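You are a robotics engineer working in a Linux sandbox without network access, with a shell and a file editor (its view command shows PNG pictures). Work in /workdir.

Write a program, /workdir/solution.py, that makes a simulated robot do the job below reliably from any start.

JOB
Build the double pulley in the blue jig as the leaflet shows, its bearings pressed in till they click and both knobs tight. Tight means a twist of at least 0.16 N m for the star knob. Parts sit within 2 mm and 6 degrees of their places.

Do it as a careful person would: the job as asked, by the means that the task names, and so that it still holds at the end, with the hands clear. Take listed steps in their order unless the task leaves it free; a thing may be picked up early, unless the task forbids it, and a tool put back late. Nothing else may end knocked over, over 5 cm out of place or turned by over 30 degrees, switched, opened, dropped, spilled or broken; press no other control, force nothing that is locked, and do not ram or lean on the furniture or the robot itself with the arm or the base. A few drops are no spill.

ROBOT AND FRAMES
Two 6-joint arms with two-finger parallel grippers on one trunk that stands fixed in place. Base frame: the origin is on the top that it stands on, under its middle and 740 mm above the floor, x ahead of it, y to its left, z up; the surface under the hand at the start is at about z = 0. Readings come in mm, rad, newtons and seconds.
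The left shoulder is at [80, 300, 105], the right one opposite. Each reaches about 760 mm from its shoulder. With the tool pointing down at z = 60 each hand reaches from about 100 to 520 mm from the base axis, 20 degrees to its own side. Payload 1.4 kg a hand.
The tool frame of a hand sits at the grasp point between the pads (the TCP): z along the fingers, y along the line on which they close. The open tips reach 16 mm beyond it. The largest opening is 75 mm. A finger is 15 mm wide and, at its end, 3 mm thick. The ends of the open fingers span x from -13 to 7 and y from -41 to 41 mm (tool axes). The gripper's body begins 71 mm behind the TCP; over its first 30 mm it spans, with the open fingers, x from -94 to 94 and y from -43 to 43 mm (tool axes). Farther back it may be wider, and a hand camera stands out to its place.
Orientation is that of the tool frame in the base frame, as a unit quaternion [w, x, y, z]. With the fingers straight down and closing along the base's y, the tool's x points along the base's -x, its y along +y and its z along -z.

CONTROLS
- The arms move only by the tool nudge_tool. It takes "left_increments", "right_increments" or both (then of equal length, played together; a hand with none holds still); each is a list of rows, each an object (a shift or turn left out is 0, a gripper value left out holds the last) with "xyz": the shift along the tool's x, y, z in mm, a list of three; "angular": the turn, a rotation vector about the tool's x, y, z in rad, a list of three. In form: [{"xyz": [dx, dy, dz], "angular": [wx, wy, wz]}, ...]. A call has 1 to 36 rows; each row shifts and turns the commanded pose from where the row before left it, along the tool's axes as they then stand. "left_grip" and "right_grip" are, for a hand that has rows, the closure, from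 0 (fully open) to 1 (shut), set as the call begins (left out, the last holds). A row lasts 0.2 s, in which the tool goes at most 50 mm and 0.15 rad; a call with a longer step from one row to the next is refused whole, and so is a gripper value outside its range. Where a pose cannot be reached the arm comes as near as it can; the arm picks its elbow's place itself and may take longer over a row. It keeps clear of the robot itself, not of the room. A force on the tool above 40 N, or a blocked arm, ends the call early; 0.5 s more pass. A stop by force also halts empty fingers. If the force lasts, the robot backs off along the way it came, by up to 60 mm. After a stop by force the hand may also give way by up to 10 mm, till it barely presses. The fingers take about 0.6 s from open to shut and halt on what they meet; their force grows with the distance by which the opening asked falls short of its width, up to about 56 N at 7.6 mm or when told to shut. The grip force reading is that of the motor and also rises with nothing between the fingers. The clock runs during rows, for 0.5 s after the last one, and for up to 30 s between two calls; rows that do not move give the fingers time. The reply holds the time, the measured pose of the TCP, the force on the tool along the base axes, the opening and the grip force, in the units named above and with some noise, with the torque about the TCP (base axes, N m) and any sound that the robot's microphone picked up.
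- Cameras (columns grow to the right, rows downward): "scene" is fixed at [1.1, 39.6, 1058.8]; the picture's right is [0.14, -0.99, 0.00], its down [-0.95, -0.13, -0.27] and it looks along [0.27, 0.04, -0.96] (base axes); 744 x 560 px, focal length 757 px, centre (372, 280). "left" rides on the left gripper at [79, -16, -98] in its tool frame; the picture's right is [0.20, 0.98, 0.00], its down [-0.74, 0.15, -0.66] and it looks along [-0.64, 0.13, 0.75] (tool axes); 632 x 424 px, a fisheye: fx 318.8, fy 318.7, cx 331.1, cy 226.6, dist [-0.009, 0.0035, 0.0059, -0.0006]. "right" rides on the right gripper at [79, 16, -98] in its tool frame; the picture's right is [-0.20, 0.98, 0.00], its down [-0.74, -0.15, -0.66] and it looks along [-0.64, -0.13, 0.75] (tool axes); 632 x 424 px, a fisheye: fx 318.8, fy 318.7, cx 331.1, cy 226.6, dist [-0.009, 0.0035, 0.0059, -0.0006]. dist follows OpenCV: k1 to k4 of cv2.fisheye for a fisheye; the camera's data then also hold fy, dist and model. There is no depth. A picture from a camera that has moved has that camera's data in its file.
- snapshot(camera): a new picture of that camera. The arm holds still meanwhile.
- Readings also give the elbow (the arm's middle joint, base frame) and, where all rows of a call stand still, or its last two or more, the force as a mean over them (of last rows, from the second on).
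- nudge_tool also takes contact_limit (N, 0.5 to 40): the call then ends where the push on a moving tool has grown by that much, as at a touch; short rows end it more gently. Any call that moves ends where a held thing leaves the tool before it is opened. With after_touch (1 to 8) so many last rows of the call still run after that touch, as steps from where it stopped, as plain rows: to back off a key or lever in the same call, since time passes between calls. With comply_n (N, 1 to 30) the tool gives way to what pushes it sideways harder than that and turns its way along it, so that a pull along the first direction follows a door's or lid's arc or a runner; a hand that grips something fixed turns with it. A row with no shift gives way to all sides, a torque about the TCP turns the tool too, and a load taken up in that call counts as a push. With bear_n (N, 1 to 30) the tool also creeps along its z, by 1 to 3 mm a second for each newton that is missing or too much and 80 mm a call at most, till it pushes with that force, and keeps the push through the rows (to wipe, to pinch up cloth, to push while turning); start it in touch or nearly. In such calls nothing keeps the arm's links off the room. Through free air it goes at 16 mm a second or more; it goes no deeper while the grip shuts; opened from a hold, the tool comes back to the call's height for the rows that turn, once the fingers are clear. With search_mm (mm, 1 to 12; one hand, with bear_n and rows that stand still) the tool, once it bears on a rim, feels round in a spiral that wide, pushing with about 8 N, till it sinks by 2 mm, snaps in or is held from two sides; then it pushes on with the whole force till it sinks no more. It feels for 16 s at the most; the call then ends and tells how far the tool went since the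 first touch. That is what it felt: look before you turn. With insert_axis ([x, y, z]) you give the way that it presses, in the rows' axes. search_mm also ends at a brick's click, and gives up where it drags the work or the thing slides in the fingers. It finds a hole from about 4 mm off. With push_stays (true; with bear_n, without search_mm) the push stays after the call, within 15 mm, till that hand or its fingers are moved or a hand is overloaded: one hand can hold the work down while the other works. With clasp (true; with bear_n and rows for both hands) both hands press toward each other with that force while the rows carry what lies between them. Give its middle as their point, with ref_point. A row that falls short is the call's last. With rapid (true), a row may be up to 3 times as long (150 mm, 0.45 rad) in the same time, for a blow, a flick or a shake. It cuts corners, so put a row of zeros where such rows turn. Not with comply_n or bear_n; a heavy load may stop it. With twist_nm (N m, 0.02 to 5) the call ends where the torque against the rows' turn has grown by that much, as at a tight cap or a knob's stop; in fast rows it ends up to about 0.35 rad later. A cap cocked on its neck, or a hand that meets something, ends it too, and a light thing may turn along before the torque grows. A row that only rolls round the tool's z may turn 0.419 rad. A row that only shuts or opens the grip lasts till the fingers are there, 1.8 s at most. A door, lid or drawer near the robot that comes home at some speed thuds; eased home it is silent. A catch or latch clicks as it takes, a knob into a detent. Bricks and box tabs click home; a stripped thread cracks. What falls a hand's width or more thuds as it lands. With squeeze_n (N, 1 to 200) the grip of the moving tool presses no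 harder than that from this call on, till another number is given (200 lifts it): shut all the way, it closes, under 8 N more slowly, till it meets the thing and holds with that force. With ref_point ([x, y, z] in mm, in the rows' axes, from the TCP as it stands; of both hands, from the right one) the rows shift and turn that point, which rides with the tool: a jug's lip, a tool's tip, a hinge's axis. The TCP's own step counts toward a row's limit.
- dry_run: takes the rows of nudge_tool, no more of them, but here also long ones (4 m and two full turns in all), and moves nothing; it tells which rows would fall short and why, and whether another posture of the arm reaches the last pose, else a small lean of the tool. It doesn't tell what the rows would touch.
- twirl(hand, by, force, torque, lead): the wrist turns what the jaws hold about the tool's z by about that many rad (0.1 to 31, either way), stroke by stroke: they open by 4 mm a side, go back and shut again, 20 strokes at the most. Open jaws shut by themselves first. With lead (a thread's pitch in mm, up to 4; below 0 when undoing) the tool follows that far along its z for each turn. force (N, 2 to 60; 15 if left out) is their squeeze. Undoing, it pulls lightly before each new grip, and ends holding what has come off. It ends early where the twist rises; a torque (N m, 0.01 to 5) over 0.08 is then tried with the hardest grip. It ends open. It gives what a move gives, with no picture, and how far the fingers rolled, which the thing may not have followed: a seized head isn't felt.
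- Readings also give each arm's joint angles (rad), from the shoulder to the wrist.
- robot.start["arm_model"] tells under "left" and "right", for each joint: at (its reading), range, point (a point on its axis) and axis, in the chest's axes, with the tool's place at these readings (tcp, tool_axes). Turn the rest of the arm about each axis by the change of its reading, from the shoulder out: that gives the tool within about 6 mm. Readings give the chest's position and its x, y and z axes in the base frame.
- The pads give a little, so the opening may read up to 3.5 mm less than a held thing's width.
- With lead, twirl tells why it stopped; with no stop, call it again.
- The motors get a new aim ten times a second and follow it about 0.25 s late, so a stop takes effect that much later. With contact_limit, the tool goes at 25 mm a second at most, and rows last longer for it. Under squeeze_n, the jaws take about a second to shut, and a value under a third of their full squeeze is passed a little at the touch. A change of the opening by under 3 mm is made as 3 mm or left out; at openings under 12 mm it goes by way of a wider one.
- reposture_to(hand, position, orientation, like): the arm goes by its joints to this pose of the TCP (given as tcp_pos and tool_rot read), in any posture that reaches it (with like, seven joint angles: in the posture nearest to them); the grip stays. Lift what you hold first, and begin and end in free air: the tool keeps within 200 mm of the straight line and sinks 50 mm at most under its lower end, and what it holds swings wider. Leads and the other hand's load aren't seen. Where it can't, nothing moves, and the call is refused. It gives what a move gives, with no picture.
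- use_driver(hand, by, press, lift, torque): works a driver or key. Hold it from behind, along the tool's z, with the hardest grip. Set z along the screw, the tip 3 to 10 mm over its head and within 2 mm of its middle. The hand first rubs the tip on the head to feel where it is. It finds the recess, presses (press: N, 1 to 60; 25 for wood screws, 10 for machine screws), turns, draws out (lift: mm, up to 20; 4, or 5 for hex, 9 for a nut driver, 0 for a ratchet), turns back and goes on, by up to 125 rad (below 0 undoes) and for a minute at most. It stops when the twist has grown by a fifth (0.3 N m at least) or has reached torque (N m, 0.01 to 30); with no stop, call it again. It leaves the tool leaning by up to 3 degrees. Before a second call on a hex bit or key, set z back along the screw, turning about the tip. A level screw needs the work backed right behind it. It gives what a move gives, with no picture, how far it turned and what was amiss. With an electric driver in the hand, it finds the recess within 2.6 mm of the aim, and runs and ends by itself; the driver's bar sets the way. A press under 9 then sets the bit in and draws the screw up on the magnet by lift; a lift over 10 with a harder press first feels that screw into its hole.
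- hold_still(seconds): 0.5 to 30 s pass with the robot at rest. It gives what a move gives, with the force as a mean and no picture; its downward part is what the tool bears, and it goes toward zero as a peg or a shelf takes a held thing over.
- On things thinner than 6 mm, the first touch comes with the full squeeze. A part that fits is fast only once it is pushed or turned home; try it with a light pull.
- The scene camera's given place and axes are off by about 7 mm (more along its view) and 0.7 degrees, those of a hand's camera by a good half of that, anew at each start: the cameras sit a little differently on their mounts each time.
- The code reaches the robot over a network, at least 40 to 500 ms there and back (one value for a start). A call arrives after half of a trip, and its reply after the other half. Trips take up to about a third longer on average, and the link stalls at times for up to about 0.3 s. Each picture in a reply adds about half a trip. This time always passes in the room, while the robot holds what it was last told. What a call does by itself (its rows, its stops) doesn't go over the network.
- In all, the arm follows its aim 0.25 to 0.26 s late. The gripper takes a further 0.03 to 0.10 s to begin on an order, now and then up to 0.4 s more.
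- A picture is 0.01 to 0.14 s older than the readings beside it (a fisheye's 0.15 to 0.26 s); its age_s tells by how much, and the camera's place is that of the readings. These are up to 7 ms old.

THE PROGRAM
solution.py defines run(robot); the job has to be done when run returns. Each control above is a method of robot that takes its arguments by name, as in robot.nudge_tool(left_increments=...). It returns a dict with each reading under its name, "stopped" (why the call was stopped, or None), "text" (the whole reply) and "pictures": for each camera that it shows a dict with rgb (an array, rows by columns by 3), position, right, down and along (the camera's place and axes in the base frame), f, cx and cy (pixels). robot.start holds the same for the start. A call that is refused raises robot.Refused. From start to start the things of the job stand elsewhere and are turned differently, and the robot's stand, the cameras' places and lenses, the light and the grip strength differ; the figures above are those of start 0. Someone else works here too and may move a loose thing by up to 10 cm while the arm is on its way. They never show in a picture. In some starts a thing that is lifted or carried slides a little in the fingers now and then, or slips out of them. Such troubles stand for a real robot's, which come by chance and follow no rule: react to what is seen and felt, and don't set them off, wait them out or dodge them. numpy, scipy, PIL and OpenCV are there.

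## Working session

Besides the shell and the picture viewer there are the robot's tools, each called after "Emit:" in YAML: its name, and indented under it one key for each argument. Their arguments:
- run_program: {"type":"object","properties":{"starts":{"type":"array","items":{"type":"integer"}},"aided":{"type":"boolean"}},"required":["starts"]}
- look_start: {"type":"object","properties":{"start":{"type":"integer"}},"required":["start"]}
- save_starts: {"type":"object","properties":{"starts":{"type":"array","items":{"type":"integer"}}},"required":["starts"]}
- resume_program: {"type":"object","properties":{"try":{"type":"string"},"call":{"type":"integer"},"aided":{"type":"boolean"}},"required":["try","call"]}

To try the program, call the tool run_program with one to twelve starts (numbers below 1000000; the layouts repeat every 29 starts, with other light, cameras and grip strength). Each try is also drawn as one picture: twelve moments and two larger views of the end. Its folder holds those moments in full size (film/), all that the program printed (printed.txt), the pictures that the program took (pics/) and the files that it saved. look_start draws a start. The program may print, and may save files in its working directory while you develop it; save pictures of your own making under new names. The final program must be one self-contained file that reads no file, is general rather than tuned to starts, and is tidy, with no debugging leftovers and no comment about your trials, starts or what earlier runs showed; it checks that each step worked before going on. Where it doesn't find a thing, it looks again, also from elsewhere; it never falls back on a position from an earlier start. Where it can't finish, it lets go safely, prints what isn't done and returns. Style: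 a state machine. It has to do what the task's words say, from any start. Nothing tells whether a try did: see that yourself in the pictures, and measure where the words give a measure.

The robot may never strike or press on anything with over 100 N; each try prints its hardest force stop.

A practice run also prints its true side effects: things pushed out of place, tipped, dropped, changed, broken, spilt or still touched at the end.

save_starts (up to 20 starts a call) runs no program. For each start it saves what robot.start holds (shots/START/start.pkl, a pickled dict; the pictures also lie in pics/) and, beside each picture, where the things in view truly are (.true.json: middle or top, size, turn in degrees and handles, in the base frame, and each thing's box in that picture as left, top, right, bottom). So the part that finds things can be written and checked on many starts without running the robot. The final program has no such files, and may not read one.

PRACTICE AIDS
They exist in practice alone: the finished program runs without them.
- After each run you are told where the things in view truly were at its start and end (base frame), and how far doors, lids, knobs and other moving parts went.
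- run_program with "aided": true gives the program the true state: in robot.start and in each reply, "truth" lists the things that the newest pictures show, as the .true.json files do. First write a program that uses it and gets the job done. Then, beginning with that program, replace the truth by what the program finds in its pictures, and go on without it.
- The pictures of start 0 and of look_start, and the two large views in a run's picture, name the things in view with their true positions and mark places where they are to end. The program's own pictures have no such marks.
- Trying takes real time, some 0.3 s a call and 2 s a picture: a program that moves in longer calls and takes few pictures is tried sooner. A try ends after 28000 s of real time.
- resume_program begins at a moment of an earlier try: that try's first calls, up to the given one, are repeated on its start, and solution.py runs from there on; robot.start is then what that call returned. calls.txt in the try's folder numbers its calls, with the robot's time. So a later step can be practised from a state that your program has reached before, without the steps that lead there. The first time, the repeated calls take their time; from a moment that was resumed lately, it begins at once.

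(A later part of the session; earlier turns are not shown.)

View /workdir/tmp/a.png

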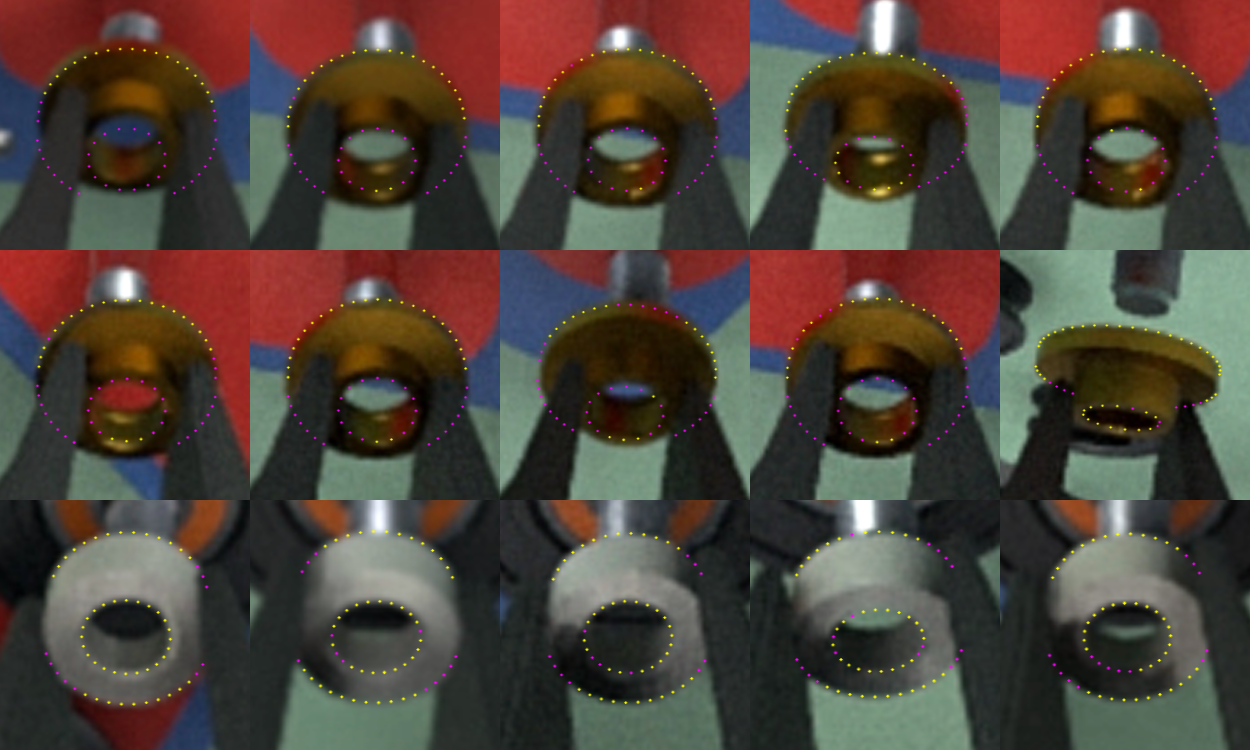

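```bash
cd /workdir && ls && wc -l src/*.py dev/*.py && cat build.py && cat src/10_geometry.py src/20_picture.py
```

```text
build.py
dev
pics
runs
shots
solution.py
src
start0
tmp
   158 src/10_geometry.py
   231 src/20_picture.py
    41 src/25_fingers.py
    60 src/27_plan.py
    57 src/30_jig.py
   225 src/35_parts.py
    49 src/40_model.py
   187 src/45_arm.py
   165 src/50_room.py
   189 src/60_survey.py
   127 src/70_plan.py
   246 src/75_hands.py
   128 src/80_job.py
    49 dev/ba.py
    41 dev/base0.py
    27 dev/kin0.py
    90 dev/off.py
    68 dev/rec.py
     2 dev/sol.py
    31 dev/tools.py
  2171 total
import glob,sys,re
src=''.join(open(f).read() for f in sorted(glob.glob('/workdir/src/*.py')))
main=open(sys.argv[1]).read()
out=src+open('/workdir/dev/rec.py').read()+'\n'+(f'RESUME={sys.argv[2:]!r}\n')+main
open('/workdir/solution.py','w').write(out);compile(out,'solution.py','exec')
import numpy as np
import cv2
from scipy.spatial.transform import Rotation

# ----------------------------------------------------------------------------
# Poses and kinematics. Lengths are in mm, angles in rad, poses are 4 x 4.
# ----------------------------------------------------------------------------

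SIDES = {'left': 1.0, 'right': -1.0}
DOWN = np.diag([-1.0, 1.0, -1.0])
UP = np.array([0.0, 0.0, 1.0])
JOINT_LOW = np.array([-2.5, -1.536, -1.536, -3.1, -1.536, -2.059])
JOINT_HIGH = np.array([2.5, 2.059, 1.483, -0.035, 1.536, 2.059])
LINKS = np.array([[20, 0, 0], [0, 0, 264], [245, 0, 60], [0, 0, -74], [0, 0, 0], [-44, 0, -166.3]])
AXES = (2, 1, 1, 1, 0, 2)


def spin(axis, angle):
    """Rotation matrices about a coordinate axis, for one angle or many."""
    c, s = np.cos(angle), np.sin(angle)
    i, j = (axis + 1) % 3, (axis + 2) % 3
    rot = np.zeros(np.shape(angle) + (3, 3))
    rot[..., axis, axis] = 1.0
    rot[..., i, i] = rot[..., j, j] = c
    rot[..., j, i], rot[..., i, j] = s, -s
    return rot


def from_rotvec(vec):
    return Rotation.from_rotvec(vec).as_matrix()


def to_rotvec(rot):
    return Rotation.from_matrix(rot).as_rotvec()


def pose(place=(0.0, 0.0, 0.0), rot=np.eye(3)):
    place, rot = np.asarray(place, float), np.asarray(rot, float)
    out = np.zeros(np.broadcast_shapes(place.shape[:-1], rot.shape[:-2]) + (4, 4))
    out[..., :3, :3], out[..., :3, 3], out[..., 3, 3] = rot, place, 1.0
    return out


def flat_pose(x, y, yaw=0.0, z=0.0):
    return pose((x, y, z), spin(2, yaw))


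def small_pose(six):
    """The pose for a shift and a rotation vector."""
    return pose(six[:3], from_rotvec(six[3:]))


def shifted(frame, by):
    return pose(frame[..., :3, 3] + by, frame[..., :3, :3])


def inverse(frame):
    return np.linalg.inv(frame)


def apply(frame, points):
    """Points in a frame (or in each of many frames), in its parent's axes."""
    place = frame[:3, 3] if frame.ndim == 2 else frame[..., None, :3, 3]
    return np.asarray(points, float) @ np.swapaxes(frame[..., :3, :3], -1, -2) + place


def yaw_of(frame):
    return np.arctan2(frame[1, 0], frame[0, 0])


def tool_rot(yaw, pitch=0.0):
    """Fingers down, closing level; pitch leans them away from the camera."""
    return spin(2, yaw) @ spin(1, -np.asarray(pitch)) @ DOWN


def wrap(angle, period=2 * np.pi):
    return (angle + period / 2) % period - period / 2


def norm(vec):
    return np.linalg.norm(vec, axis=-1)


def ramp(x, low, high):
    return np.clip((x - low) / (high - low), 0.0, 1.0)


def shoulder(side):
    return np.array([60.0, 300.0 * SIDES[side], 105.0])


def chain(side, joints):
    """The joints' places and axes, and the tool's pose, by the arm's drawing."""
    joints = np.asarray(joints, float)
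    place, rot = shoulder(side) + 0 * joints[..., :3], np.eye(3)
    places, axes = [], []
    for k, axis in enumerate(AXES):
        rot = rot @ spin(axis, joints[..., k])
        places.append(place)
        axes.append(rot[..., axis])
        place = place + rot @ LINKS[k]
    return np.stack(places, -2), np.stack(axes, -2), pose(place, rot @ DOWN)


def forward(side, joints):
    return chain(side, joints)[2]


def backward(side, tool):
    """The joint angles for tool poses; NaN where the arm is too short."""
    rot = tool[..., :3, :3] @ DOWN
    wrist = tool[..., :3, 3] - rot @ LINKS[5] - shoulder(side)
    swing = np.arctan2(wrist[..., 1], wrist[..., 0])
    rest = spin(2, -swing) @ rot
    lean = np.arcsin(np.clip(-rest[..., 1, 2], -1, 1))
    slope = np.arctan2(rest[..., 0, 2], rest[..., 2, 2])
    roll = np.arctan2(rest[..., 1, 0], rest[..., 1, 1])
    out = np.hypot(wrist[..., 0], wrist[..., 1]) - 20 + 74 * np.sin(slope)
    high = wrist[..., 2] + 74 * np.cos(slope)
    upper, lower, span = 264.0, np.hypot(245, 60), np.hypot(out, high)
    cosine = (upper ** 2 + span ** 2 - lower ** 2) / (2 * upper * span)
    lift = np.arctan2(out, high) - np.arccos(np.where(np.abs(cosine) < 1, cosine, np.nan))
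    fore = np.arctan2(60, 245) - np.arctan2(high - upper * np.cos(lift), out - upper * np.sin(lift))
    return np.stack([swing, lift, fore - lift, slope - fore, lean, roll], -1)


def joint_room(joints):
    """How far the joints are from their ends; below 0 out of reach."""
    room = np.minimum(joints - JOINT_LOW, JOINT_HIGH - joints)
    room[..., 2] = np.minimum(room[..., 2], joints[..., 2] + 1.1)
    return np.nan_to_num(room.min(-1), nan=-1.0)


def gravity_torques(side, joints):
    """Roughly what the arm's weight puts on each joint, in N m."""
    places, axes, tool = chain(side, joints)
    at = [places[..., k, :] for k in range(6)]
    masses = ((1.2, (at[1] + at[2]) / 2, 1), (1.0, (at[2] + at[3]) / 2, 2), (0.45, at[3], 2),
              (0.4, at[4], 3), (0.8, at[5] + 60 * tool[..., :3, 2], 5))
    torques = np.zeros(np.shape(joints))
    for mass, centre, last in masses:
        torque = (np.cross(centre[..., None, :] - places, -9.81e-3 * mass * UP) * axes).sum(-1)
        torques[..., :last + 1] += torque[..., :last + 1]
    return torques


def least_squares(residuals, guess, rounds=6, robust=None):
    """Gauss-Newton; with robust, residuals far over that size count little."""
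    x = np.array(guess, float)
    for _ in range(rounds):
        now = residuals(x)
        slopes = np.stack([(residuals(x + step) - now) / 1e-4 for step in 1e-4 * np.eye(len(x))], 1)
        weights = 1 / (1 + (now / robust) ** 2) if robust is not None else np.ones(len(now))
        weighted = slopes * weights[:, None]
        x = x - np.linalg.solve(weighted.T @ slopes + 1e-9 * np.eye(len(x)), weighted.T @ now)
    return x


# ----------------------------------------------------------------------------
# Pictures: lens, colours, and fitting outlines to edges.
# ----------------------------------------------------------------------------

class Colours:
    """How much each of some white-balanced pixels looks like each material, from 0 to 1."""

    def __init__(self, rgb):
        lifted = rgb + 0.06
        self.value = rgb.mean(-1) / 0.89
        self.red = np.log(lifted[..., 0] / lifted[..., 1])
        self.blue = np.log(lifted[..., 2] / lifted[..., 1])

    def __getitem__(self, names):
        return np.max([getattr(self, 'is_' + name)() for name in names.split()], 0)

    def is_any(self):
        return np.ones_like(self.value)

    def is_table(self):
        green = -(self.red + self.blue) / 2
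        return (ramp(green, 0.07, 0.12) * ramp(-self.red, 0.02, 0.09) * ramp(-self.blue, -0.03, 0.03)
                * ramp(-green, -0.45, -0.35) * ramp(self.value, 0.25, 0.38))

    def is_jig(self):
        return ramp(self.blue, 0.12, 0.22) * ramp(self.blue - self.red, 0.3, 0.45)

    def is_paint(self):
        return ramp(self.red, 0.35, 0.55) * ramp(self.blue + 0.2 * self.red, -0.15, 0.0)

    def is_seal(self):
        return (ramp(self.red, 0.22, 0.4) * ramp(-self.blue - 0.25 * self.red, 0.0, 0.12)
                * ramp(self.blue + 1.3 * self.red, -0.1, 0.1))

    def is_brass(self):
        return ramp(-self.blue - 1.3 * np.maximum(self.red, 0.1), 0.12, 0.3) * ramp(self.red, -0.08, 0.04)

    def is_glare(self):
        return ramp(self.value, 1.45, 1.7) * ramp(self.red, -0.15, -0.08)

    def is_wood(self):
        return ramp(self.red, 0.06, 0.14) * ramp(-self.blue, 0.1, 0.2) * ramp(-self.red, -0.6, -0.5)

    def is_grey(self):
        green = -(self.red + self.blue) / 2
        return (ramp(-green, -0.11, -0.05) * ramp(-self.red, -0.2, -0.12) * ramp(self.blue, -0.2, -0.12)
                * ramp(self.red - self.blue, -0.42, -0.3))

    def is_black(self):
        return np.maximum(self.is_grey() * ramp(-self.value, -0.85, -0.65),
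                          ramp(-self.value, -0.3, -0.2) * ramp(self.blue, -0.4, -0.25) * ramp(-self.red, -0.4, -0.25))

    def is_white(self):
        return self.is_grey() * ramp(self.value, 0.75, 1.0)

    def is_steel(self):
        return self.is_grey() * ramp(self.value, 0.3, 0.42)


class Picture:
    """A camera's picture, white-balanced on the green table, with the camera's pose."""

    def __init__(self, data):
        self.focal = np.array([data['f'], data.get('fy', data['f'])])
        self.centre = np.array([data['cx'], data['cy']])
        self.dist = data.get('dist') if data.get('model') == 'fisheye' else None
        axes = np.array([data['right'], data['down'], data['along']], float).T
        self.pose = pose(data['position'], Rotation.from_matrix(axes).as_matrix())
        self.raw = np.asarray(data['rgb'], np.uint8)
        sparse = self.raw[::3, ::3].astype(np.float32)
        green = (sparse[..., 1] > 1.1 * sparse[..., 0]) & (sparse[..., 1] > 1.03 * sparse[..., 2]) & (sparse[..., 1] > 45)
        table = np.median(sparse[green], 0) if green.sum() > 200 else np.array([96, 120, 103])
        self.gain = (np.array([0.8, 1.0, 0.86]) / table).astype(np.float32)
        self.hidden = np.zeros(self.raw.shape[:2], np.uint8)
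        self.joints = None

    def bend(self, angle):
        square = angle * angle
        k = self.dist
        return 1 + square * (k[0] + square * (k[1] + square * (k[2] + square * k[3])))

    def project(self, points, camera=None):
        """The pixels of points in the base frame."""
        camera = self.pose if camera is None else camera
        local = (np.asarray(points, float) - camera[:3, 3]) @ camera[:3, :3]
        return self.project_local(local)

    def project_local(self, local):
        if self.dist is None:
            return local[..., :2] / np.maximum(local[..., 2:], 1e-3) * self.focal + self.centre
        radius = norm(local[..., :2]) + 1e-9
        angle = np.arctan2(radius, local[..., 2])
        return local[..., :2] * (angle * self.bend(np.minimum(angle, 1.4)) / radius)[..., None] * self.focal + self.centre

    def rays(self, pixels):
        """The directions in which pixels look, in the camera's axes."""
        flat = (np.asarray(pixels, float) - self.centre) / self.focal
        radius = norm(flat) + 1e-9
        angle = np.arctan(radius)
        if self.dist is not None:
            for _ in range(5):
                angle = radius / self.bend(angle)
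        return np.concatenate([flat * (np.sin(angle) / radius)[..., None], np.cos(angle)[..., None]], -1)

    def on_level(self, pixels, height):
        """Where pixels' rays meet the level of this height."""
        rays = self.rays(pixels) @ self.pose[:3, :3].T
        return self.pose[:3, 3] + rays * (height - self.pose[2, 3]) / np.minimum(rays[..., 2:], -1e-3)

    def sample(self, image, pixels):
        grid = np.asarray(pixels, np.float32)
        count = grid[..., 0].size
        padded = np.zeros((-(-count // 512) * 512 + 512, 2), np.float32)
        padded[:count] = grid.reshape(-1, 2)
        values = cv2.remap(image, padded.reshape(-1, 512, 2), None, cv2.INTER_LINEAR, borderValue=0)
        return values.reshape((len(padded),) + image.shape[2:])[:count].reshape(grid.shape[:-1] + image.shape[2:])

    def rgb(self, blur=0.0):
        image = self.raw.astype(np.float32) * self.gain
        return cv2.GaussianBlur(image, (0, 0), blur) if blur else image

    def open_view(self):
        """1 where the picture shows the room, 0 at its border, the lens's rim and the fingers."""
        view = 1.0 - self.hidden.astype(np.float32)
        view[[0, 1, -2, -1]] = view[:, [0, 1, -2, -1]] = 0
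        if self.dist is not None:
            rows, columns = np.indices(view.shape)
            view[np.hypot(columns - self.centre[0], rows - self.centre[1]) > 338] = 0
        return view


class Outline:
    """Points on a thing's edges, each with its outward direction and the materials at both sides."""

    def __init__(self):
        self.points, self.along, self.outward = np.zeros((3, 0, 3))
        self.sides = np.zeros(0, object)

    def add(self, points, along, outward, inside, outside, keep=slice(None)):
        points = np.asarray(points, float)
        self.points = np.vstack([self.points, points[keep]])
        self.along = np.vstack([self.along, np.broadcast_to(along, points.shape)[keep]])
        self.outward = np.vstack([self.outward, np.broadcast_to(outward, points.shape)[keep]])
        self.sides = np.concatenate([self.sides, [inside + '|' + outside] * len(points[keep])])
        return self

    def circle(self, radius, height, material, beside, hole=False, keep=None, count=48, centre=(0, 0)):
        """The rim of a disc or of a hole; keep chooses among its outward directions."""
        out = ring(1.0, 0.0, count)
        chosen = slice(None) if keep is None else keep(out)
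        return self.add(radius * out + [*centre, height], np.cross(UP, out), -out if hole else out,
                        material, beside, chosen)

    def line(self, start, end, outward, material, beside, count):
        along = np.subtract(end, start) / norm(np.subtract(end, start))
        return self.add(np.linspace(start, end, count), along, outward, material, beside)


def ring(radius, height, count=24):
    angles = (np.arange(count) + 0.5) * 2 * np.pi / count
    return np.stack([radius * np.cos(angles), radius * np.sin(angles), np.full(count, float(height))], 1)


def find_edges(picture, image, view, outline, local, reach, gap):
    """For an outline at a pose in the camera's frame: the nearest fitting edges, their normals, and which were found."""
    pixels = picture.project_local(apply(local, outline.points))
    along = picture.project_local(apply(local, outline.points + 0.1 * outline.along)) - pixels
    outward = picture.project_local(apply(local, outline.points + 0.1 * outline.outward)) - pixels
    along /= norm(along)[:, None] + 1e-12
    normals = along[:, ::-1] * [1, -1]
    normals *= np.where((normals * outward).sum(1) < 0, -1, 1)[:, None]
    pad = int(2 * gap)
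    steps = np.arange(-int(2 * reach) - pad - 1, int(2 * reach) + pad + 2) / 2
    line = pixels[:, None] + normals[:, None] * steps[None, :, None]
    profile = np.mean([picture.sample(image, line + k * along[:, None]) for k in (-1.5, -0.5, 0.5, 1.5)], 0)
    shown = picture.sample(view, line) > 0.99
    colours = Colours(profile)
    contrast = np.zeros(profile.shape[:2])
    for sides in set(outline.sides):
        inside, outside = sides.split('|')
        rows = outline.sides == sides
        material, value = colours[inside][rows], colours.value[rows] + 0.05
        lighter = np.roll(value, -pad, 1) / np.roll(value, pad, 1)
        if outside == 'other':
            beside = 1 - 0.9 * np.roll(material, -pad, 1)
        elif outside in ('lighter', 'darker'):
            beside = ramp(lighter if outside == 'lighter' else 1 / lighter, 1.05, 1.3)
        else:
            beside = np.roll(colours[outside][rows], -pad, 1)
        contrast[rows] = np.roll(material, pad, 1) * beside
    contrast *= np.roll(shown, pad, 1) & np.roll(shown, -pad, 1)
    contrast[:, :pad + 1] = contrast[:, -pad - 1:] = 0
    step = np.roll(profile, -pad, 1) - np.roll(profile, pad, 1)
    slope = np.roll(profile, -1, 1) - np.roll(profile, 1, 1)
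    strength = np.maximum((slope * step).sum(-1) / (norm(step) + 1e-6), 0)
    score = contrast * strength * np.exp(-0.5 * (steps / (1.2 * reach)) ** 2)
    best = np.clip(score.argmax(1), 3, len(steps) - 4)
    rows = np.arange(len(best))
    found = (contrast[rows, best] > 0.2) & (strength[rows, best] > 0.012)
    near = strength[rows[:, None], best[:, None] + np.arange(-3, 4)] ** 3 + 1e-15
    offsets = steps[best] + 0.5 * (near @ np.arange(-3, 4)) / near.sum(1)
    return pixels + normals * offsets[:, None], normals, found, shown[:, len(steps) // 2]


class Fit:
    """An outline fitted to a picture. place(x) is its pose in the camera's frame; x stays near 0 by spread."""

    def __init__(self, picture, outline, place, spread, reaches, gap=2.0, guess=None):
        image, view = picture.rgb(), picture.open_view()
        spread = np.asarray(spread, float)
        self.x = np.zeros(len(spread)) if guess is None else guess
        for reach in reaches:
            edges, normals, found, shown = find_edges(picture, image, view, outline, place(self.x), reach, gap)
            noise = max(0.4, reach / 6)

            def residuals(x):
                pixels = picture.project_local(apply(place(x), outline.points[found]))
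                misses = ((pixels - edges[found]) * normals[found]).sum(1)
                return np.concatenate([misses / noise, 2 * x / spread])

            robust = np.concatenate([np.full(found.sum(), 1.2), np.full(len(spread), 6.0)])
            self.x = least_squares(residuals, self.x, 4, robust)
        self.local = place(self.x)
        self.pose = picture.pose @ self.local
        self.misses = ((picture.project_local(apply(self.local, outline.points)) - edges) * normals).sum(1)
        self.good = found & (np.abs(self.misses) < 1.0)
        self.share = self.good.sum() / max(shown.sum(), 0.5 * len(shown))
        self.merit = (found * np.exp(-(self.misses / 0.8) ** 2)).sum() / max(shown.sum(), 0.5 * len(shown))
        self.edges, self.outline = edges, outline
```

```bash
cd /workdir && cat src/25_fingers.py src/27_plan.py src/30_jig.py
```

```text
# ----------------------------------------------------------------------------
# The fingers, as the hand's camera sees them. The hand's frame has the tool's
# axes; the fingertips' ends lie TIP beyond its origin.
# ----------------------------------------------------------------------------

TIP = 16.0
PAD_HALF = 6.4
FINGER = {'tip': (6.4, -0.1, 16), 'tip back': (6.4, 2.8, 16), 'far tip': (-6.4, -0.1, 15.5), 'knee': (6.4, 7.6, -11),
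          'back': (6.5, 24.9, -53), 'root back': (6.5, 26, -80), 'root': (6.4, 3.5, -80),
          'far root': (-52, 2, -80), 'far': (-52, 1.9, -37)}


def finger_corners(sign, opening):
    return {name: (np.array(corner) + [0, opening / 2, 0]) * [1, sign, 1] for name, corner in FINGER.items()}


def fit_fingers(picture, mount, opening):
    """The open fingers in a picture; mount is the camera's rough pose in the hand's frame."""
    outline = Outline()
    for sign in (-1, 1):
        corners = finger_corners(sign, opening)
        for start, end, first, last, outward, count in (
                ('tip back', 'knee', 0.12, 0.88, (0, sign, 0), 10), ('knee', 'back', 0.1, 0.7, (0, sign, 0), 10),
                ('far tip', 'far', 0.06, 0.7, (0, -sign, 0), 12), ('tip', 'far tip', 0.3, 0.8, UP, 4)):
            span = corners[end] - corners[start]
            outline.line(corners[start] + first * span, corners[start] + last * span, outward, 'black', 'other', count)
    start = inverse(mount)
    return Fit(picture, outline, lambda x: start @ pose(x), [5.0] * 3, (30, 14, 6, 3), 2.5)


def hide_fingers(picture, mount, opening):
    picture.hidden[int(0.84 * len(picture.hidden)):] = 1
    for sign in (-1, 1):
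        corners = finger_corners(sign, opening)
        for face in (('tip', 'tip back', 'knee', 'back', 'root back', 'root'), ('tip', 'far tip', 'far', 'far root', 'root')):
            rim = np.vstack([np.linspace(corners[a], corners[b], 6) for a, b in zip(face, face[1:] + face[:1])])
            polygon = [np.round(picture.project(rim, mount)).astype(np.int32)]
            cv2.fillPoly(picture.hidden, polygon, 1)
            cv2.polylines(picture.hidden, polygon, True, 1, 4)


class Plan:
    """A picture as a map of the table: what materials it shows over each cell, at any height."""

    def __init__(self, picture, low, high, cell):
        self.picture, self.cell = picture, cell
        self.cells = self.grid(low, high, cell)
        self.colours, self.view = Colours(picture.rgb(0.8)), picture.open_view()
        self.materials, self.levels = {}, {}

    @staticmethod
    def grid(low, high, cell):
        return np.stack(np.meshgrid(*[np.arange(a, b, cell) for a, b in zip(low, high)], indexing='ij'), -1)

    def level(self, height):
        if height not in self.levels:
            points = np.dstack([self.cells, np.full(self.cells.shape[:2], height)])
            pixels = self.picture.project(points).astype(np.float32)
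            self.levels[height] = pixels, cv2.remap(self.view, pixels, None, cv2.INTER_LINEAR)
        return self.levels[height]

    def layer(self, material, height, unseen):
        """How much each cell shows the material; cells out of view get the value unseen."""
        if material not in self.materials:
            self.materials[material] = self.colours[material].astype(np.float32)
        pixels, seen = self.level(height)
        return cv2.remap(self.materials[material], pixels, None, cv2.INTER_LINEAR) * seen + unseen * (1 - seen)

    def mean(self, layer, reach, shape):
        """For each cell, the layer's mean over the offsets (x, y) at which shape holds."""
        steps = np.arange(-np.ceil(reach / self.cell), np.ceil(reach / self.cell) + 1) * self.cell
        kernel = shape(*np.meshgrid(steps, steps, indexing='ij')).astype(np.float32)
        return cv2.filter2D(layer, -1, kernel / kernel.sum(), borderType=cv2.BORDER_REPLICATE)

    def ring(self, material, height, inner, outer, unseen=0.3):
        return self.mean(self.layer(material, height, unseen), outer,
                         lambda x, y: (np.hypot(x, y) >= inner) & (np.hypot(x, y) <= outer))

    def slabs(self, material, height, half, margin, yaws):
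        """For each yaw and cell, how well a box of the material, with none of it around, fits there."""
        layer, scores = self.layer(material, height, 0.35), []
        for yaw in yaws:
            def beyond(x, y):
                return np.maximum(np.abs(x * np.cos(yaw) + y * np.sin(yaw)) - half[0],
                                  np.abs(y * np.cos(yaw) - x * np.sin(yaw)) - half[1])
            reach = norm(half) + 1.5 * margin
            inside = self.mean(layer, reach, lambda x, y: beyond(x, y) < 0)
            around = self.mean(layer, reach, lambda x, y: (beyond(x, y) > 2) & (beyond(x, y) < margin))
            scores.append(inside * (1 - around))
        return np.array(scores)

    def peaks(self, score, least, apart, most=4):
        """The best cells of a score: its value, the place and the index."""
        score, found = score.copy(), []
        while len(found) < most and score.max() > least:
            index = np.unravel_index(score.argmax(), score.shape)
            found.append((float(score[index]), self.cells[index], index))
            score[norm(self.cells - self.cells[index]) < apart] = 0
        return found


# ----------------------------------------------------------------------------
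# The jig. Its frame lies on the table under its middle, x away from the robot.
# ----------------------------------------------------------------------------

JIG_HALF = np.array([41.95, 100.0])
JIG_TOP = 8.1
COLLAR_TOP = 14.4
AXLES = np.array([[0.0, 40.0, 0.0], [0.0, -40.0, 0.0]])
JIG_CORNERS = np.array([[x * JIG_HALF[0], y * JIG_HALF[1], JIG_TOP] for x, y in ((1, 1), (-1, 1), (-1, -1), (1, -1))])
HEX_FLATS = ring(1.0, 0.0, 6)


def jig_outline(eye, inner_edges, collars):
    """The jig's edges as seen from a point in its frame; the first 96 points are its silhouette, side by side."""
    outline, facing = Outline(), []
    for start, end in zip(JIG_CORNERS, np.roll(JIG_CORNERS, -1, 0)):
        along = (end - start) / norm(end - start)
        outward = np.cross(along, UP)
        slope = (eye - start) @ outward / eye[2]
        drop = JIG_TOP * UP * (slope > 0)
        outline.line(start + 4 * along - drop, end - 4 * along - drop, outward, 'jig', 'table', 24)
        if slope > 0.3 and inner_edges:
            facing.append((start + 4 * along - 0.1 * outward, end - 4 * along - 0.1 * outward, outward, 16))
    for axle in AXLES if collars else ():
        for outward in HEX_FLATS:
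            middle, along = axle + 15.0 * outward + COLLAR_TOP * UP, 5 * np.cross(UP, outward)
            if (eye - middle) @ outward > 0.35 * eye[2]:
                facing.append((middle - along, middle + along, outward, 5))
    for start, end, outward, count in facing:
        outline.line(start, end, outward, 'jig', 'darker', count)
    return outline


def fit_jig(picture, jig, shift, turn, reaches, collars=True):
    """The jig in a picture, if it may be so far off its pose."""
    start = inverse(picture.pose) @ jig
    eye, spread = apply(inverse(jig), picture.pose[:3, 3]), [shift] * 3 + [turn] * 3
    fit = Fit(picture, jig_outline(eye, False, False), lambda x: start @ small_pose(x), spread, reaches, 2.5)
    outline = jig_outline(inverse(fit.local)[:3, 3], True, collars)
    fit = Fit(picture, outline, lambda x: start @ small_pose(x), spread, (2, 2), 1.5, fit.x)
    fit.sides = fit.good[:96].reshape(4, 24).sum(1)
    return fit


def find_jig(picture):
    """The jig's fit in a picture from a roughly known place, or None."""
    plan = Plan(picture, (60, -400), (620, 400), 5.0)
    yaws = np.radians(np.arange(-90, 90, 7.5))
    scores = plan.slabs('jig', JIG_TOP, JIG_HALF, 20, yaws) * ramp(plan.ring('table', 0, 60, 125, 0.6), 0.1, 0.6)
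    for _, place, index in plan.peaks(scores.max(0), 0.35, 100, 2):
        jig = flat_pose(*place, yaws[scores[(slice(None), *index)].argmax()])
        fit = fit_jig(picture, jig, 12, 0.06, (20, 12, 7, 4))
        if fit.sides.min() >= 6 and fit.sides.sum() >= 50 and fit.pose[2, 2] > 0.98 and abs(fit.pose[2, 3]) < 50:
            return fit
    return None
```

```bash
cd /workdir && cat src/35_parts.py src/40_model.py
```

```text
# ----------------------------------------------------------------------------
# The parts. A part's frame lies in the middle of its underside, z up.
# ----------------------------------------------------------------------------

class Kind:
    """A kind of part: its measures, how it shows on a map of the table, and its edges."""

    name = ''
    radius = height = 0.0
    rests_at = floor = 0.0
    period = None
    least_score = 0.25
    least_share = 0.55

    def score(self, plan):
        """For each cell, how much the map looks like this part standing there."""
        raise NotImplementedError

    def outline(self, eye):
        """The part's edges as seen from a point in its frame."""
        raise NotImplementedError

    def underside(self):
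        return ring(self.radius, 0.0, 8)

    def guesses(self, plan):
        return [(score, flat_pose(*place, 0.0, self.rests_at))
                for score, place, _ in plan.peaks(self.score(plan), self.least_score, 1.5 * self.radius)]

    def fit(self, picture, part, spread, reaches, pivot=None):
        """The part in a picture, if it may be off its pose by spread: shifts and turns in the pivot's axes."""
        pivot, spread = part if pivot is None else pivot, np.array(spread, float)
        before, after = inverse(picture.pose) @ pivot, inverse(pivot) @ part
        free = np.eye(6)[(spread > 0) & ((np.arange(6) < 5) | (self.period is not None))]
        outline = self.outline(inverse(before @ after)[:3, 3])
        return Fit(picture, outline, lambda x: before @ small_pose(x @ free) @ after, free @ spread, reaches, 1.5)

    def grip(self, yaw, pitch):
        """The hand's poses in the part's frame when it grips the part."""
        rot, sine, cosine = tool_rot(yaw, pitch), np.sin(pitch), np.cos(pitch)
        corner_level = self.tip_level + 2 * PAD_HALF * np.maximum(-sine, 0)
        rise = self.touch_level - corner_level
        inset = np.minimum(PAD_HALF, 0.5 * rise / np.maximum(sine * cosine, 1e-3) + PAD_HALF * (pitch <= 0))
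        ahead = rise * sine / cosine - inset
        corner = np.stack([ahead * np.cos(yaw), ahead * np.sin(yaw), corner_level], -1)
        return pose(corner - rot @ [PAD_HALF, 0, TIP], rot)


def facing(eye, least):
    """Chooses the outward directions that point toward an eye by more than least."""
    return lambda out: out[:, :2] @ eye[:2] > least * norm(eye[:2])


def averted(eye, least):
    return facing(-eye, least)


class Bolt(Kind):
    name, radius, height, period = 'axle bolt', 10.0, 51.0, np.pi / 3
    tip_level, touch_level, width, gape = 17.0, 24.0, 10.0, 30.0
    least_score, least_share = 0.25, 0.6

    def score(self, plan):
        head = ramp(plan.ring('steel', 6.4, 5, 8.5), 0.15, 0.7) * plan.ring('table', 3, 14, 19, 0.6)
        return head * plan.ring('grey black', 45, 0, 4) * (1 - 0.7 * plan.ring('grey black', 47, 10.5, 13.5))

    def outline(self, eye):
        outline = Outline()
        for outward in HEX_FLATS:
            if outward @ eye > -0.85 * norm(eye[:2]) or norm(eye[:2]) < 0.05 * eye[2]:
                middle, along = 8.5 * outward + 6.2 * UP, 3.4 * np.cross(UP, outward)
                outline.line(middle - along, middle + along, outward, 'steel', 'other', 5)
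        across = np.cross(UP, eye) / norm(eye[:2])
        for outward in (across, -across):
            outline.line(4.9 * outward + 38 * UP, 4.9 * outward + 49 * UP, outward, 'grey black', 'other', 6)
        return outline.circle(4.4, 50.8, 'grey black', 'other', keep=averted(eye, 0.4), count=20)


class Plate(Kind):
    name, radius, height, rests_at, period = 'side plate', 67.0, 3.0, 16.0, 2 * np.pi
    tip_level, touch_level, width, gape = -2.0, 1.5, 55.6, 72.0
    least_score, floor = 0.5, None
    holes = np.array([[40.0, 0, 0], [-40.0, 0, 0]])
    shape = np.array([27.8, 67.8, 67.8, 14.0, 5.4])

    def underside(self):
        return np.array([(x, y, 0.0) for x in (-66, -33, 0, 33, 66) for y in (-26, 26)])

    def guesses(self, plan):
        coarse = Plan(plan.picture, plan.cells[0, 0], plan.cells[-1, -1], 5.0)
        yaws = np.radians(np.arange(-180, 0, 7.5))
        scores = coarse.slabs('paint', 19, (64, 27), 12, yaws)
        return [(score, flat_pose(*place, yaws[scores[(slice(None), *index)].argmax()] + turn, self.rests_at))
                for score, place, index in coarse.peaks(scores.max(0), self.least_score, 55, 3) for turn in (0, np.pi)]

    def outline(self, eye):
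        half, nose, tail, corner, hole = self.shape
        edge = Outline().circle(half, 3, 'paint', 'other', keep=lambda out: out[:, 0] > 0, count=32, centre=(nose - half, 0))
        edge.line((-tail, corner - half + 2, 3), (-tail, half - corner - 2, 3), (-1, 0, 0), 'paint', 'other', 5)
        for sign in (-1, 1):
            edge.line((corner - tail, sign * half, 3), (nose - half, sign * half, 3), (0, sign, 0), 'paint', 'other', 16)
            edge.circle(corner, 3, 'paint', 'other', keep=lambda out: (out[:, 0] < 0) & (sign * out[:, 1] > 0),
                        count=24, centre=(corner - tail, sign * (half - corner)))
        edge.points[((eye - edge.points) * edge.outward).sum(1) > 0, 2] = 0
        for centre in self.holes:
            edge.circle(hole, 3, 'paint', 'other', True, facing(eye - centre, 0.0), 16, centre[:2])
        return edge


class Bush(Kind):
    name, radius, height = 'flanged bush', 13.0, 9.0
    tip_level, touch_level, width, gape = 4.6, 7.0, 15.0, 32.0
    shape = np.array([13.0, 2.5, 5.4, 8.5])

    def score(self, plan):
        flange = plan.ring('brass', 2, 8, 12) + 0.6 * plan.ring('glare', 2, 8, 12) * ramp(plan.ring('brass', 5, 0, 14), 0, 0.1)
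        return flange * plan.ring('table', 0, 17, 22, 0.6)

    def outline(self, eye):
        rim, flange, hole, top = self.shape
        outline = Outline().circle(rim, 0, 'brass glare', 'other', keep=facing(eye, 0))
        outline.circle(rim, flange, 'brass glare', 'other', keep=lambda out: averted(eye, 0)(out) & ~averted(eye, 0.85)(out))
        return outline.circle(hole, top, 'brass glare', 'darker', True, count=16)


class Wheel(Kind):
    name, radius, height = 'pulley wheel', 29.0, 16.0
    tip_level, touch_level, width, gape = 1.2, 9.0, 58.0, 75.0
    least_score = 0.45
    shape = np.array([29.0, 16.0, 29.0, 1.0])

    def score(self, plan):
        return plan.ring('black', 16, 17, 27) * plan.ring('table', 8, 37, 44, 0.6)

    def outline(self, eye):
        rim, top, lower_rim, bottom = self.shape
        outline = Outline().circle(rim, top, 'black', 'other', keep=averted(eye, 0.05), count=64)
        return outline.circle(lower_rim, bottom, 'black', 'other', keep=facing(eye, 0.15), count=64)


class Bearing(Kind):
    name, radius, height = 'ball bearing', 14.5, 10.0
    tip_level, touch_level, width, gape = 4.0, 7.5, 29.0, 45.0
    shape = np.array([12.35, 8.0])

    def score(self, plan):
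        return (plan.ring('seal', 10, 8.5, 12) * (1 - plan.ring('seal', 10, 0, 6)) * (1 - plan.ring('seal wood', 10, 15, 19))
                * ramp(plan.ring('table', 5, 21, 26, 0.6), 0.1, 0.6))

    def outline(self, eye):
        return Outline().circle(self.shape[0], 10, 'seal', 'other', count=40).circle(self.shape[1], 10, 'seal', 'other', True, count=28)


class Spacer(Kind):
    name, radius, height = 'spacer', 10.0, 8.0
    tip_level, touch_level, width, gape = 1.5, 5.5, 20.0, 36.0
    shape = np.array([10.0, 5.3])

    def score(self, plan):
        return plan.ring('white', 8, 6, 9.5) * (1 - 0.9 * plan.ring('white', 8, 0, 3.5)) * plan.ring('table', 4, 16, 21, 0.6)

    def outline(self, eye):
        if norm(eye) > 175:
            return Outline().circle(self.shape[0], 8, 'white', 'darker', count=36).circle(self.shape[1], 8, 'white', 'darker', True, count=24)
        outline = Outline().circle(self.shape[0], 8, 'grey', 'any', keep=averted(eye, 0.2), count=40)
        return outline.circle(self.shape[0], 0, 'grey', 'any', keep=facing(eye, 0.3), count=40).circle(self.shape[1], 8, 'grey', 'any', True, count=24)


class Washer(Kind):
    name, radius, height, rests_at = 'washer', 13.5, 2.5, 16.0
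    tip_level, touch_level, width, gape = -2.0, 1.3, 27.0, 37.0
    floor = 4.0
    shape = np.array([13.4, 5.4])

    def score(self, plan):
        return (plan.ring('steel glare', 18.5, 7.5, 12.5) * plan.ring('wood table', 12, 18, 22, 0.6)
                * ramp(plan.ring('wood', 8, 16, 26), 0.05, 0.3))

    def outline(self, eye):
        outline = Outline().circle(self.shape[0], 2.5, 'steel glare', 'other', count=40)
        return outline.circle(self.shape[1], 2.5, 'steel glare', 'other', True, count=20)


class Knob(Kind):
    name, radius, height, period = 'star knob', 19.0, 21.0, 2 * np.pi / 5
    tip_level, touch_level, width, gape = 8.0, 15.0, 35.0, 52.0
    shape = np.array([8.8, 6.0, 20.5, 18.4, 20.0, 8.0, 3.8])

    def score(self, plan):
        return (ramp(plan.ring('brass glare', 21, 5.5, 8.5), 0.05, 0.5) * plan.ring('black', 17, 10.5, 14)
                * plan.ring('table', 10, 26, 32, 0.6))

    def outline(self, eye):
        insert, hole, top, lobe, high, low, tip = self.shape
        outline = Outline().circle(insert, top, 'brass glare', 'darker', count=28).circle(hole, top, 'brass glare', 'darker', True, count=16)
        for out in ring(1.0, 0.0, 5):
            for keep, level in ((averted(eye, 0.1), high), (facing(eye, 0.1), low)):
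                outline.circle(tip, level, 'black', 'other', keep=lambda normals: keep(normals) & (normals @ out > 0.4),
                               count=20, centre=(lobe - tip) * out[:2])
        return outline


BOLT, PLATE, BUSH, WHEEL, BEARING, SPACER, WASHER, KNOB = KINDS = (
    Bolt(), Plate(), Bush(), Wheel(), Bearing(), Spacer(), Washer(), Knob())


def settle(picture, kind, guess, reaches=(6, 3, 2)):
    """The best fit of a part that stands about at a guessed pose, whichever way it is turned."""
    turns = np.arange(-1, 2) * kind.period / 3 if kind in (BOLT, KNOB) else [0.0]
    fits = [kind.fit(picture, guess @ flat_pose(0, 0, turn), (5, 5, 0.5, 0, 0, 0.5), reaches) for turn in turns]
    return max(fits, key=lambda fit: fit.merit)


def find_parts(picture, kinds, middle, reach):
    """The parts that a picture shows within reach of a point: their kinds, scores and fits."""
    plan, found = Plan(picture, middle[:2] - reach, middle[:2] + reach, 2.0), []
    for kind in kinds:
        fits = [(score, settle(picture, kind, guess, (12, 6, 3, 2) if kind is PLATE else (5, 2)))
                for score, guess in kind.guesses(plan)]
        for score, fit in sorted(fits, key=lambda pair: -pair[1].merit):
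            if all(other is not kind or norm(fit.pose[:2, 3] - known.pose[:2, 3]) > 20 for other, _, known in found):
                found.append((kind, score, fit))
    return found


# ----------------------------------------------------------------------------
# Where a hand truly is, learnt from pictures of the jig.
# ----------------------------------------------------------------------------

class ArmModel:
    """The hand's true pose for read joint angles: offsets, sag and play of the joints, and the arm's seat."""

    SPREAD = np.concatenate([np.radians([4, 3, 3, 3, 3, 3]), np.radians([0.05, 0.08, 0.5, 1.2]), np.radians([0.15, 0.15]),
                             [25, 25, 1.5], [1.0, 1.0, 1.0], np.radians([0.4, 0.4, 0.4])])
    USUAL = np.concatenate([np.zeros(6), np.radians([0, 0, 0.75, 2.2]), np.radians([0.1, 0.03]), np.zeros(9)])

    def __init__(self, side, mount):
        self.side, self.mount = side, mount
        self.terms = self.USUAL.copy()
        self.sights = []

    def errors(self, joints, play, terms):
        errors = terms[:6] + 0 * joints
        errors[..., 1:5] += terms[6:10] * gravity_torques(self.side, joints)[..., 1:5]
        errors[..., [0, 5]] -= terms[10:12] * np.asarray(play)
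        return errors

    def hand(self, joints, play=(0, 0), terms=None):
        terms = self.terms if terms is None else terms
        tool = forward(self.side, joints + self.errors(joints, play, terms))
        return shifted(tool, terms[12:15]) @ small_pose(terms[15:])

    def joints(self, hand, play=(0, 0)):
        """The joint readings at which the hand is truly at these poses."""
        true = backward(self.side, shifted(hand @ inverse(small_pose(self.terms[15:])), -self.terms[12:15]))
        return true - self.errors(true - self.errors(true, play, self.terms), play, self.terms)

    def learn(self, picture, corners, seen):
        """Adds a picture in which points with known places were seen at these places in the camera's frame."""
        self.sights.append((picture.joints, picture.play, corners, seen))
        joints, play, corners, seen = (np.array(column) for column in zip(*self.sights))
        seen = seen / norm(seen)[..., None]

        def residuals(x):
            cameras = self.hand(joints, play, self.USUAL + x * self.SPREAD) @ self.mount
            local = apply(inverse(cameras), corners)
            return np.concatenate([(local / norm(local)[..., None] - seen).ravel() / 0.003, x])

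        robust = np.concatenate([np.full(seen.size, 3.0), np.full(len(self.SPREAD), 30.0)])
        x = least_squares(residuals, (self.terms - self.USUAL) / self.SPREAD, 4, robust if len(seen) > 3 else None)
        self.terms = self.USUAL + x * self.SPREAD
        self.misfit = residuals(x)[:seen.size].reshape(len(seen), -1).std(1)
```

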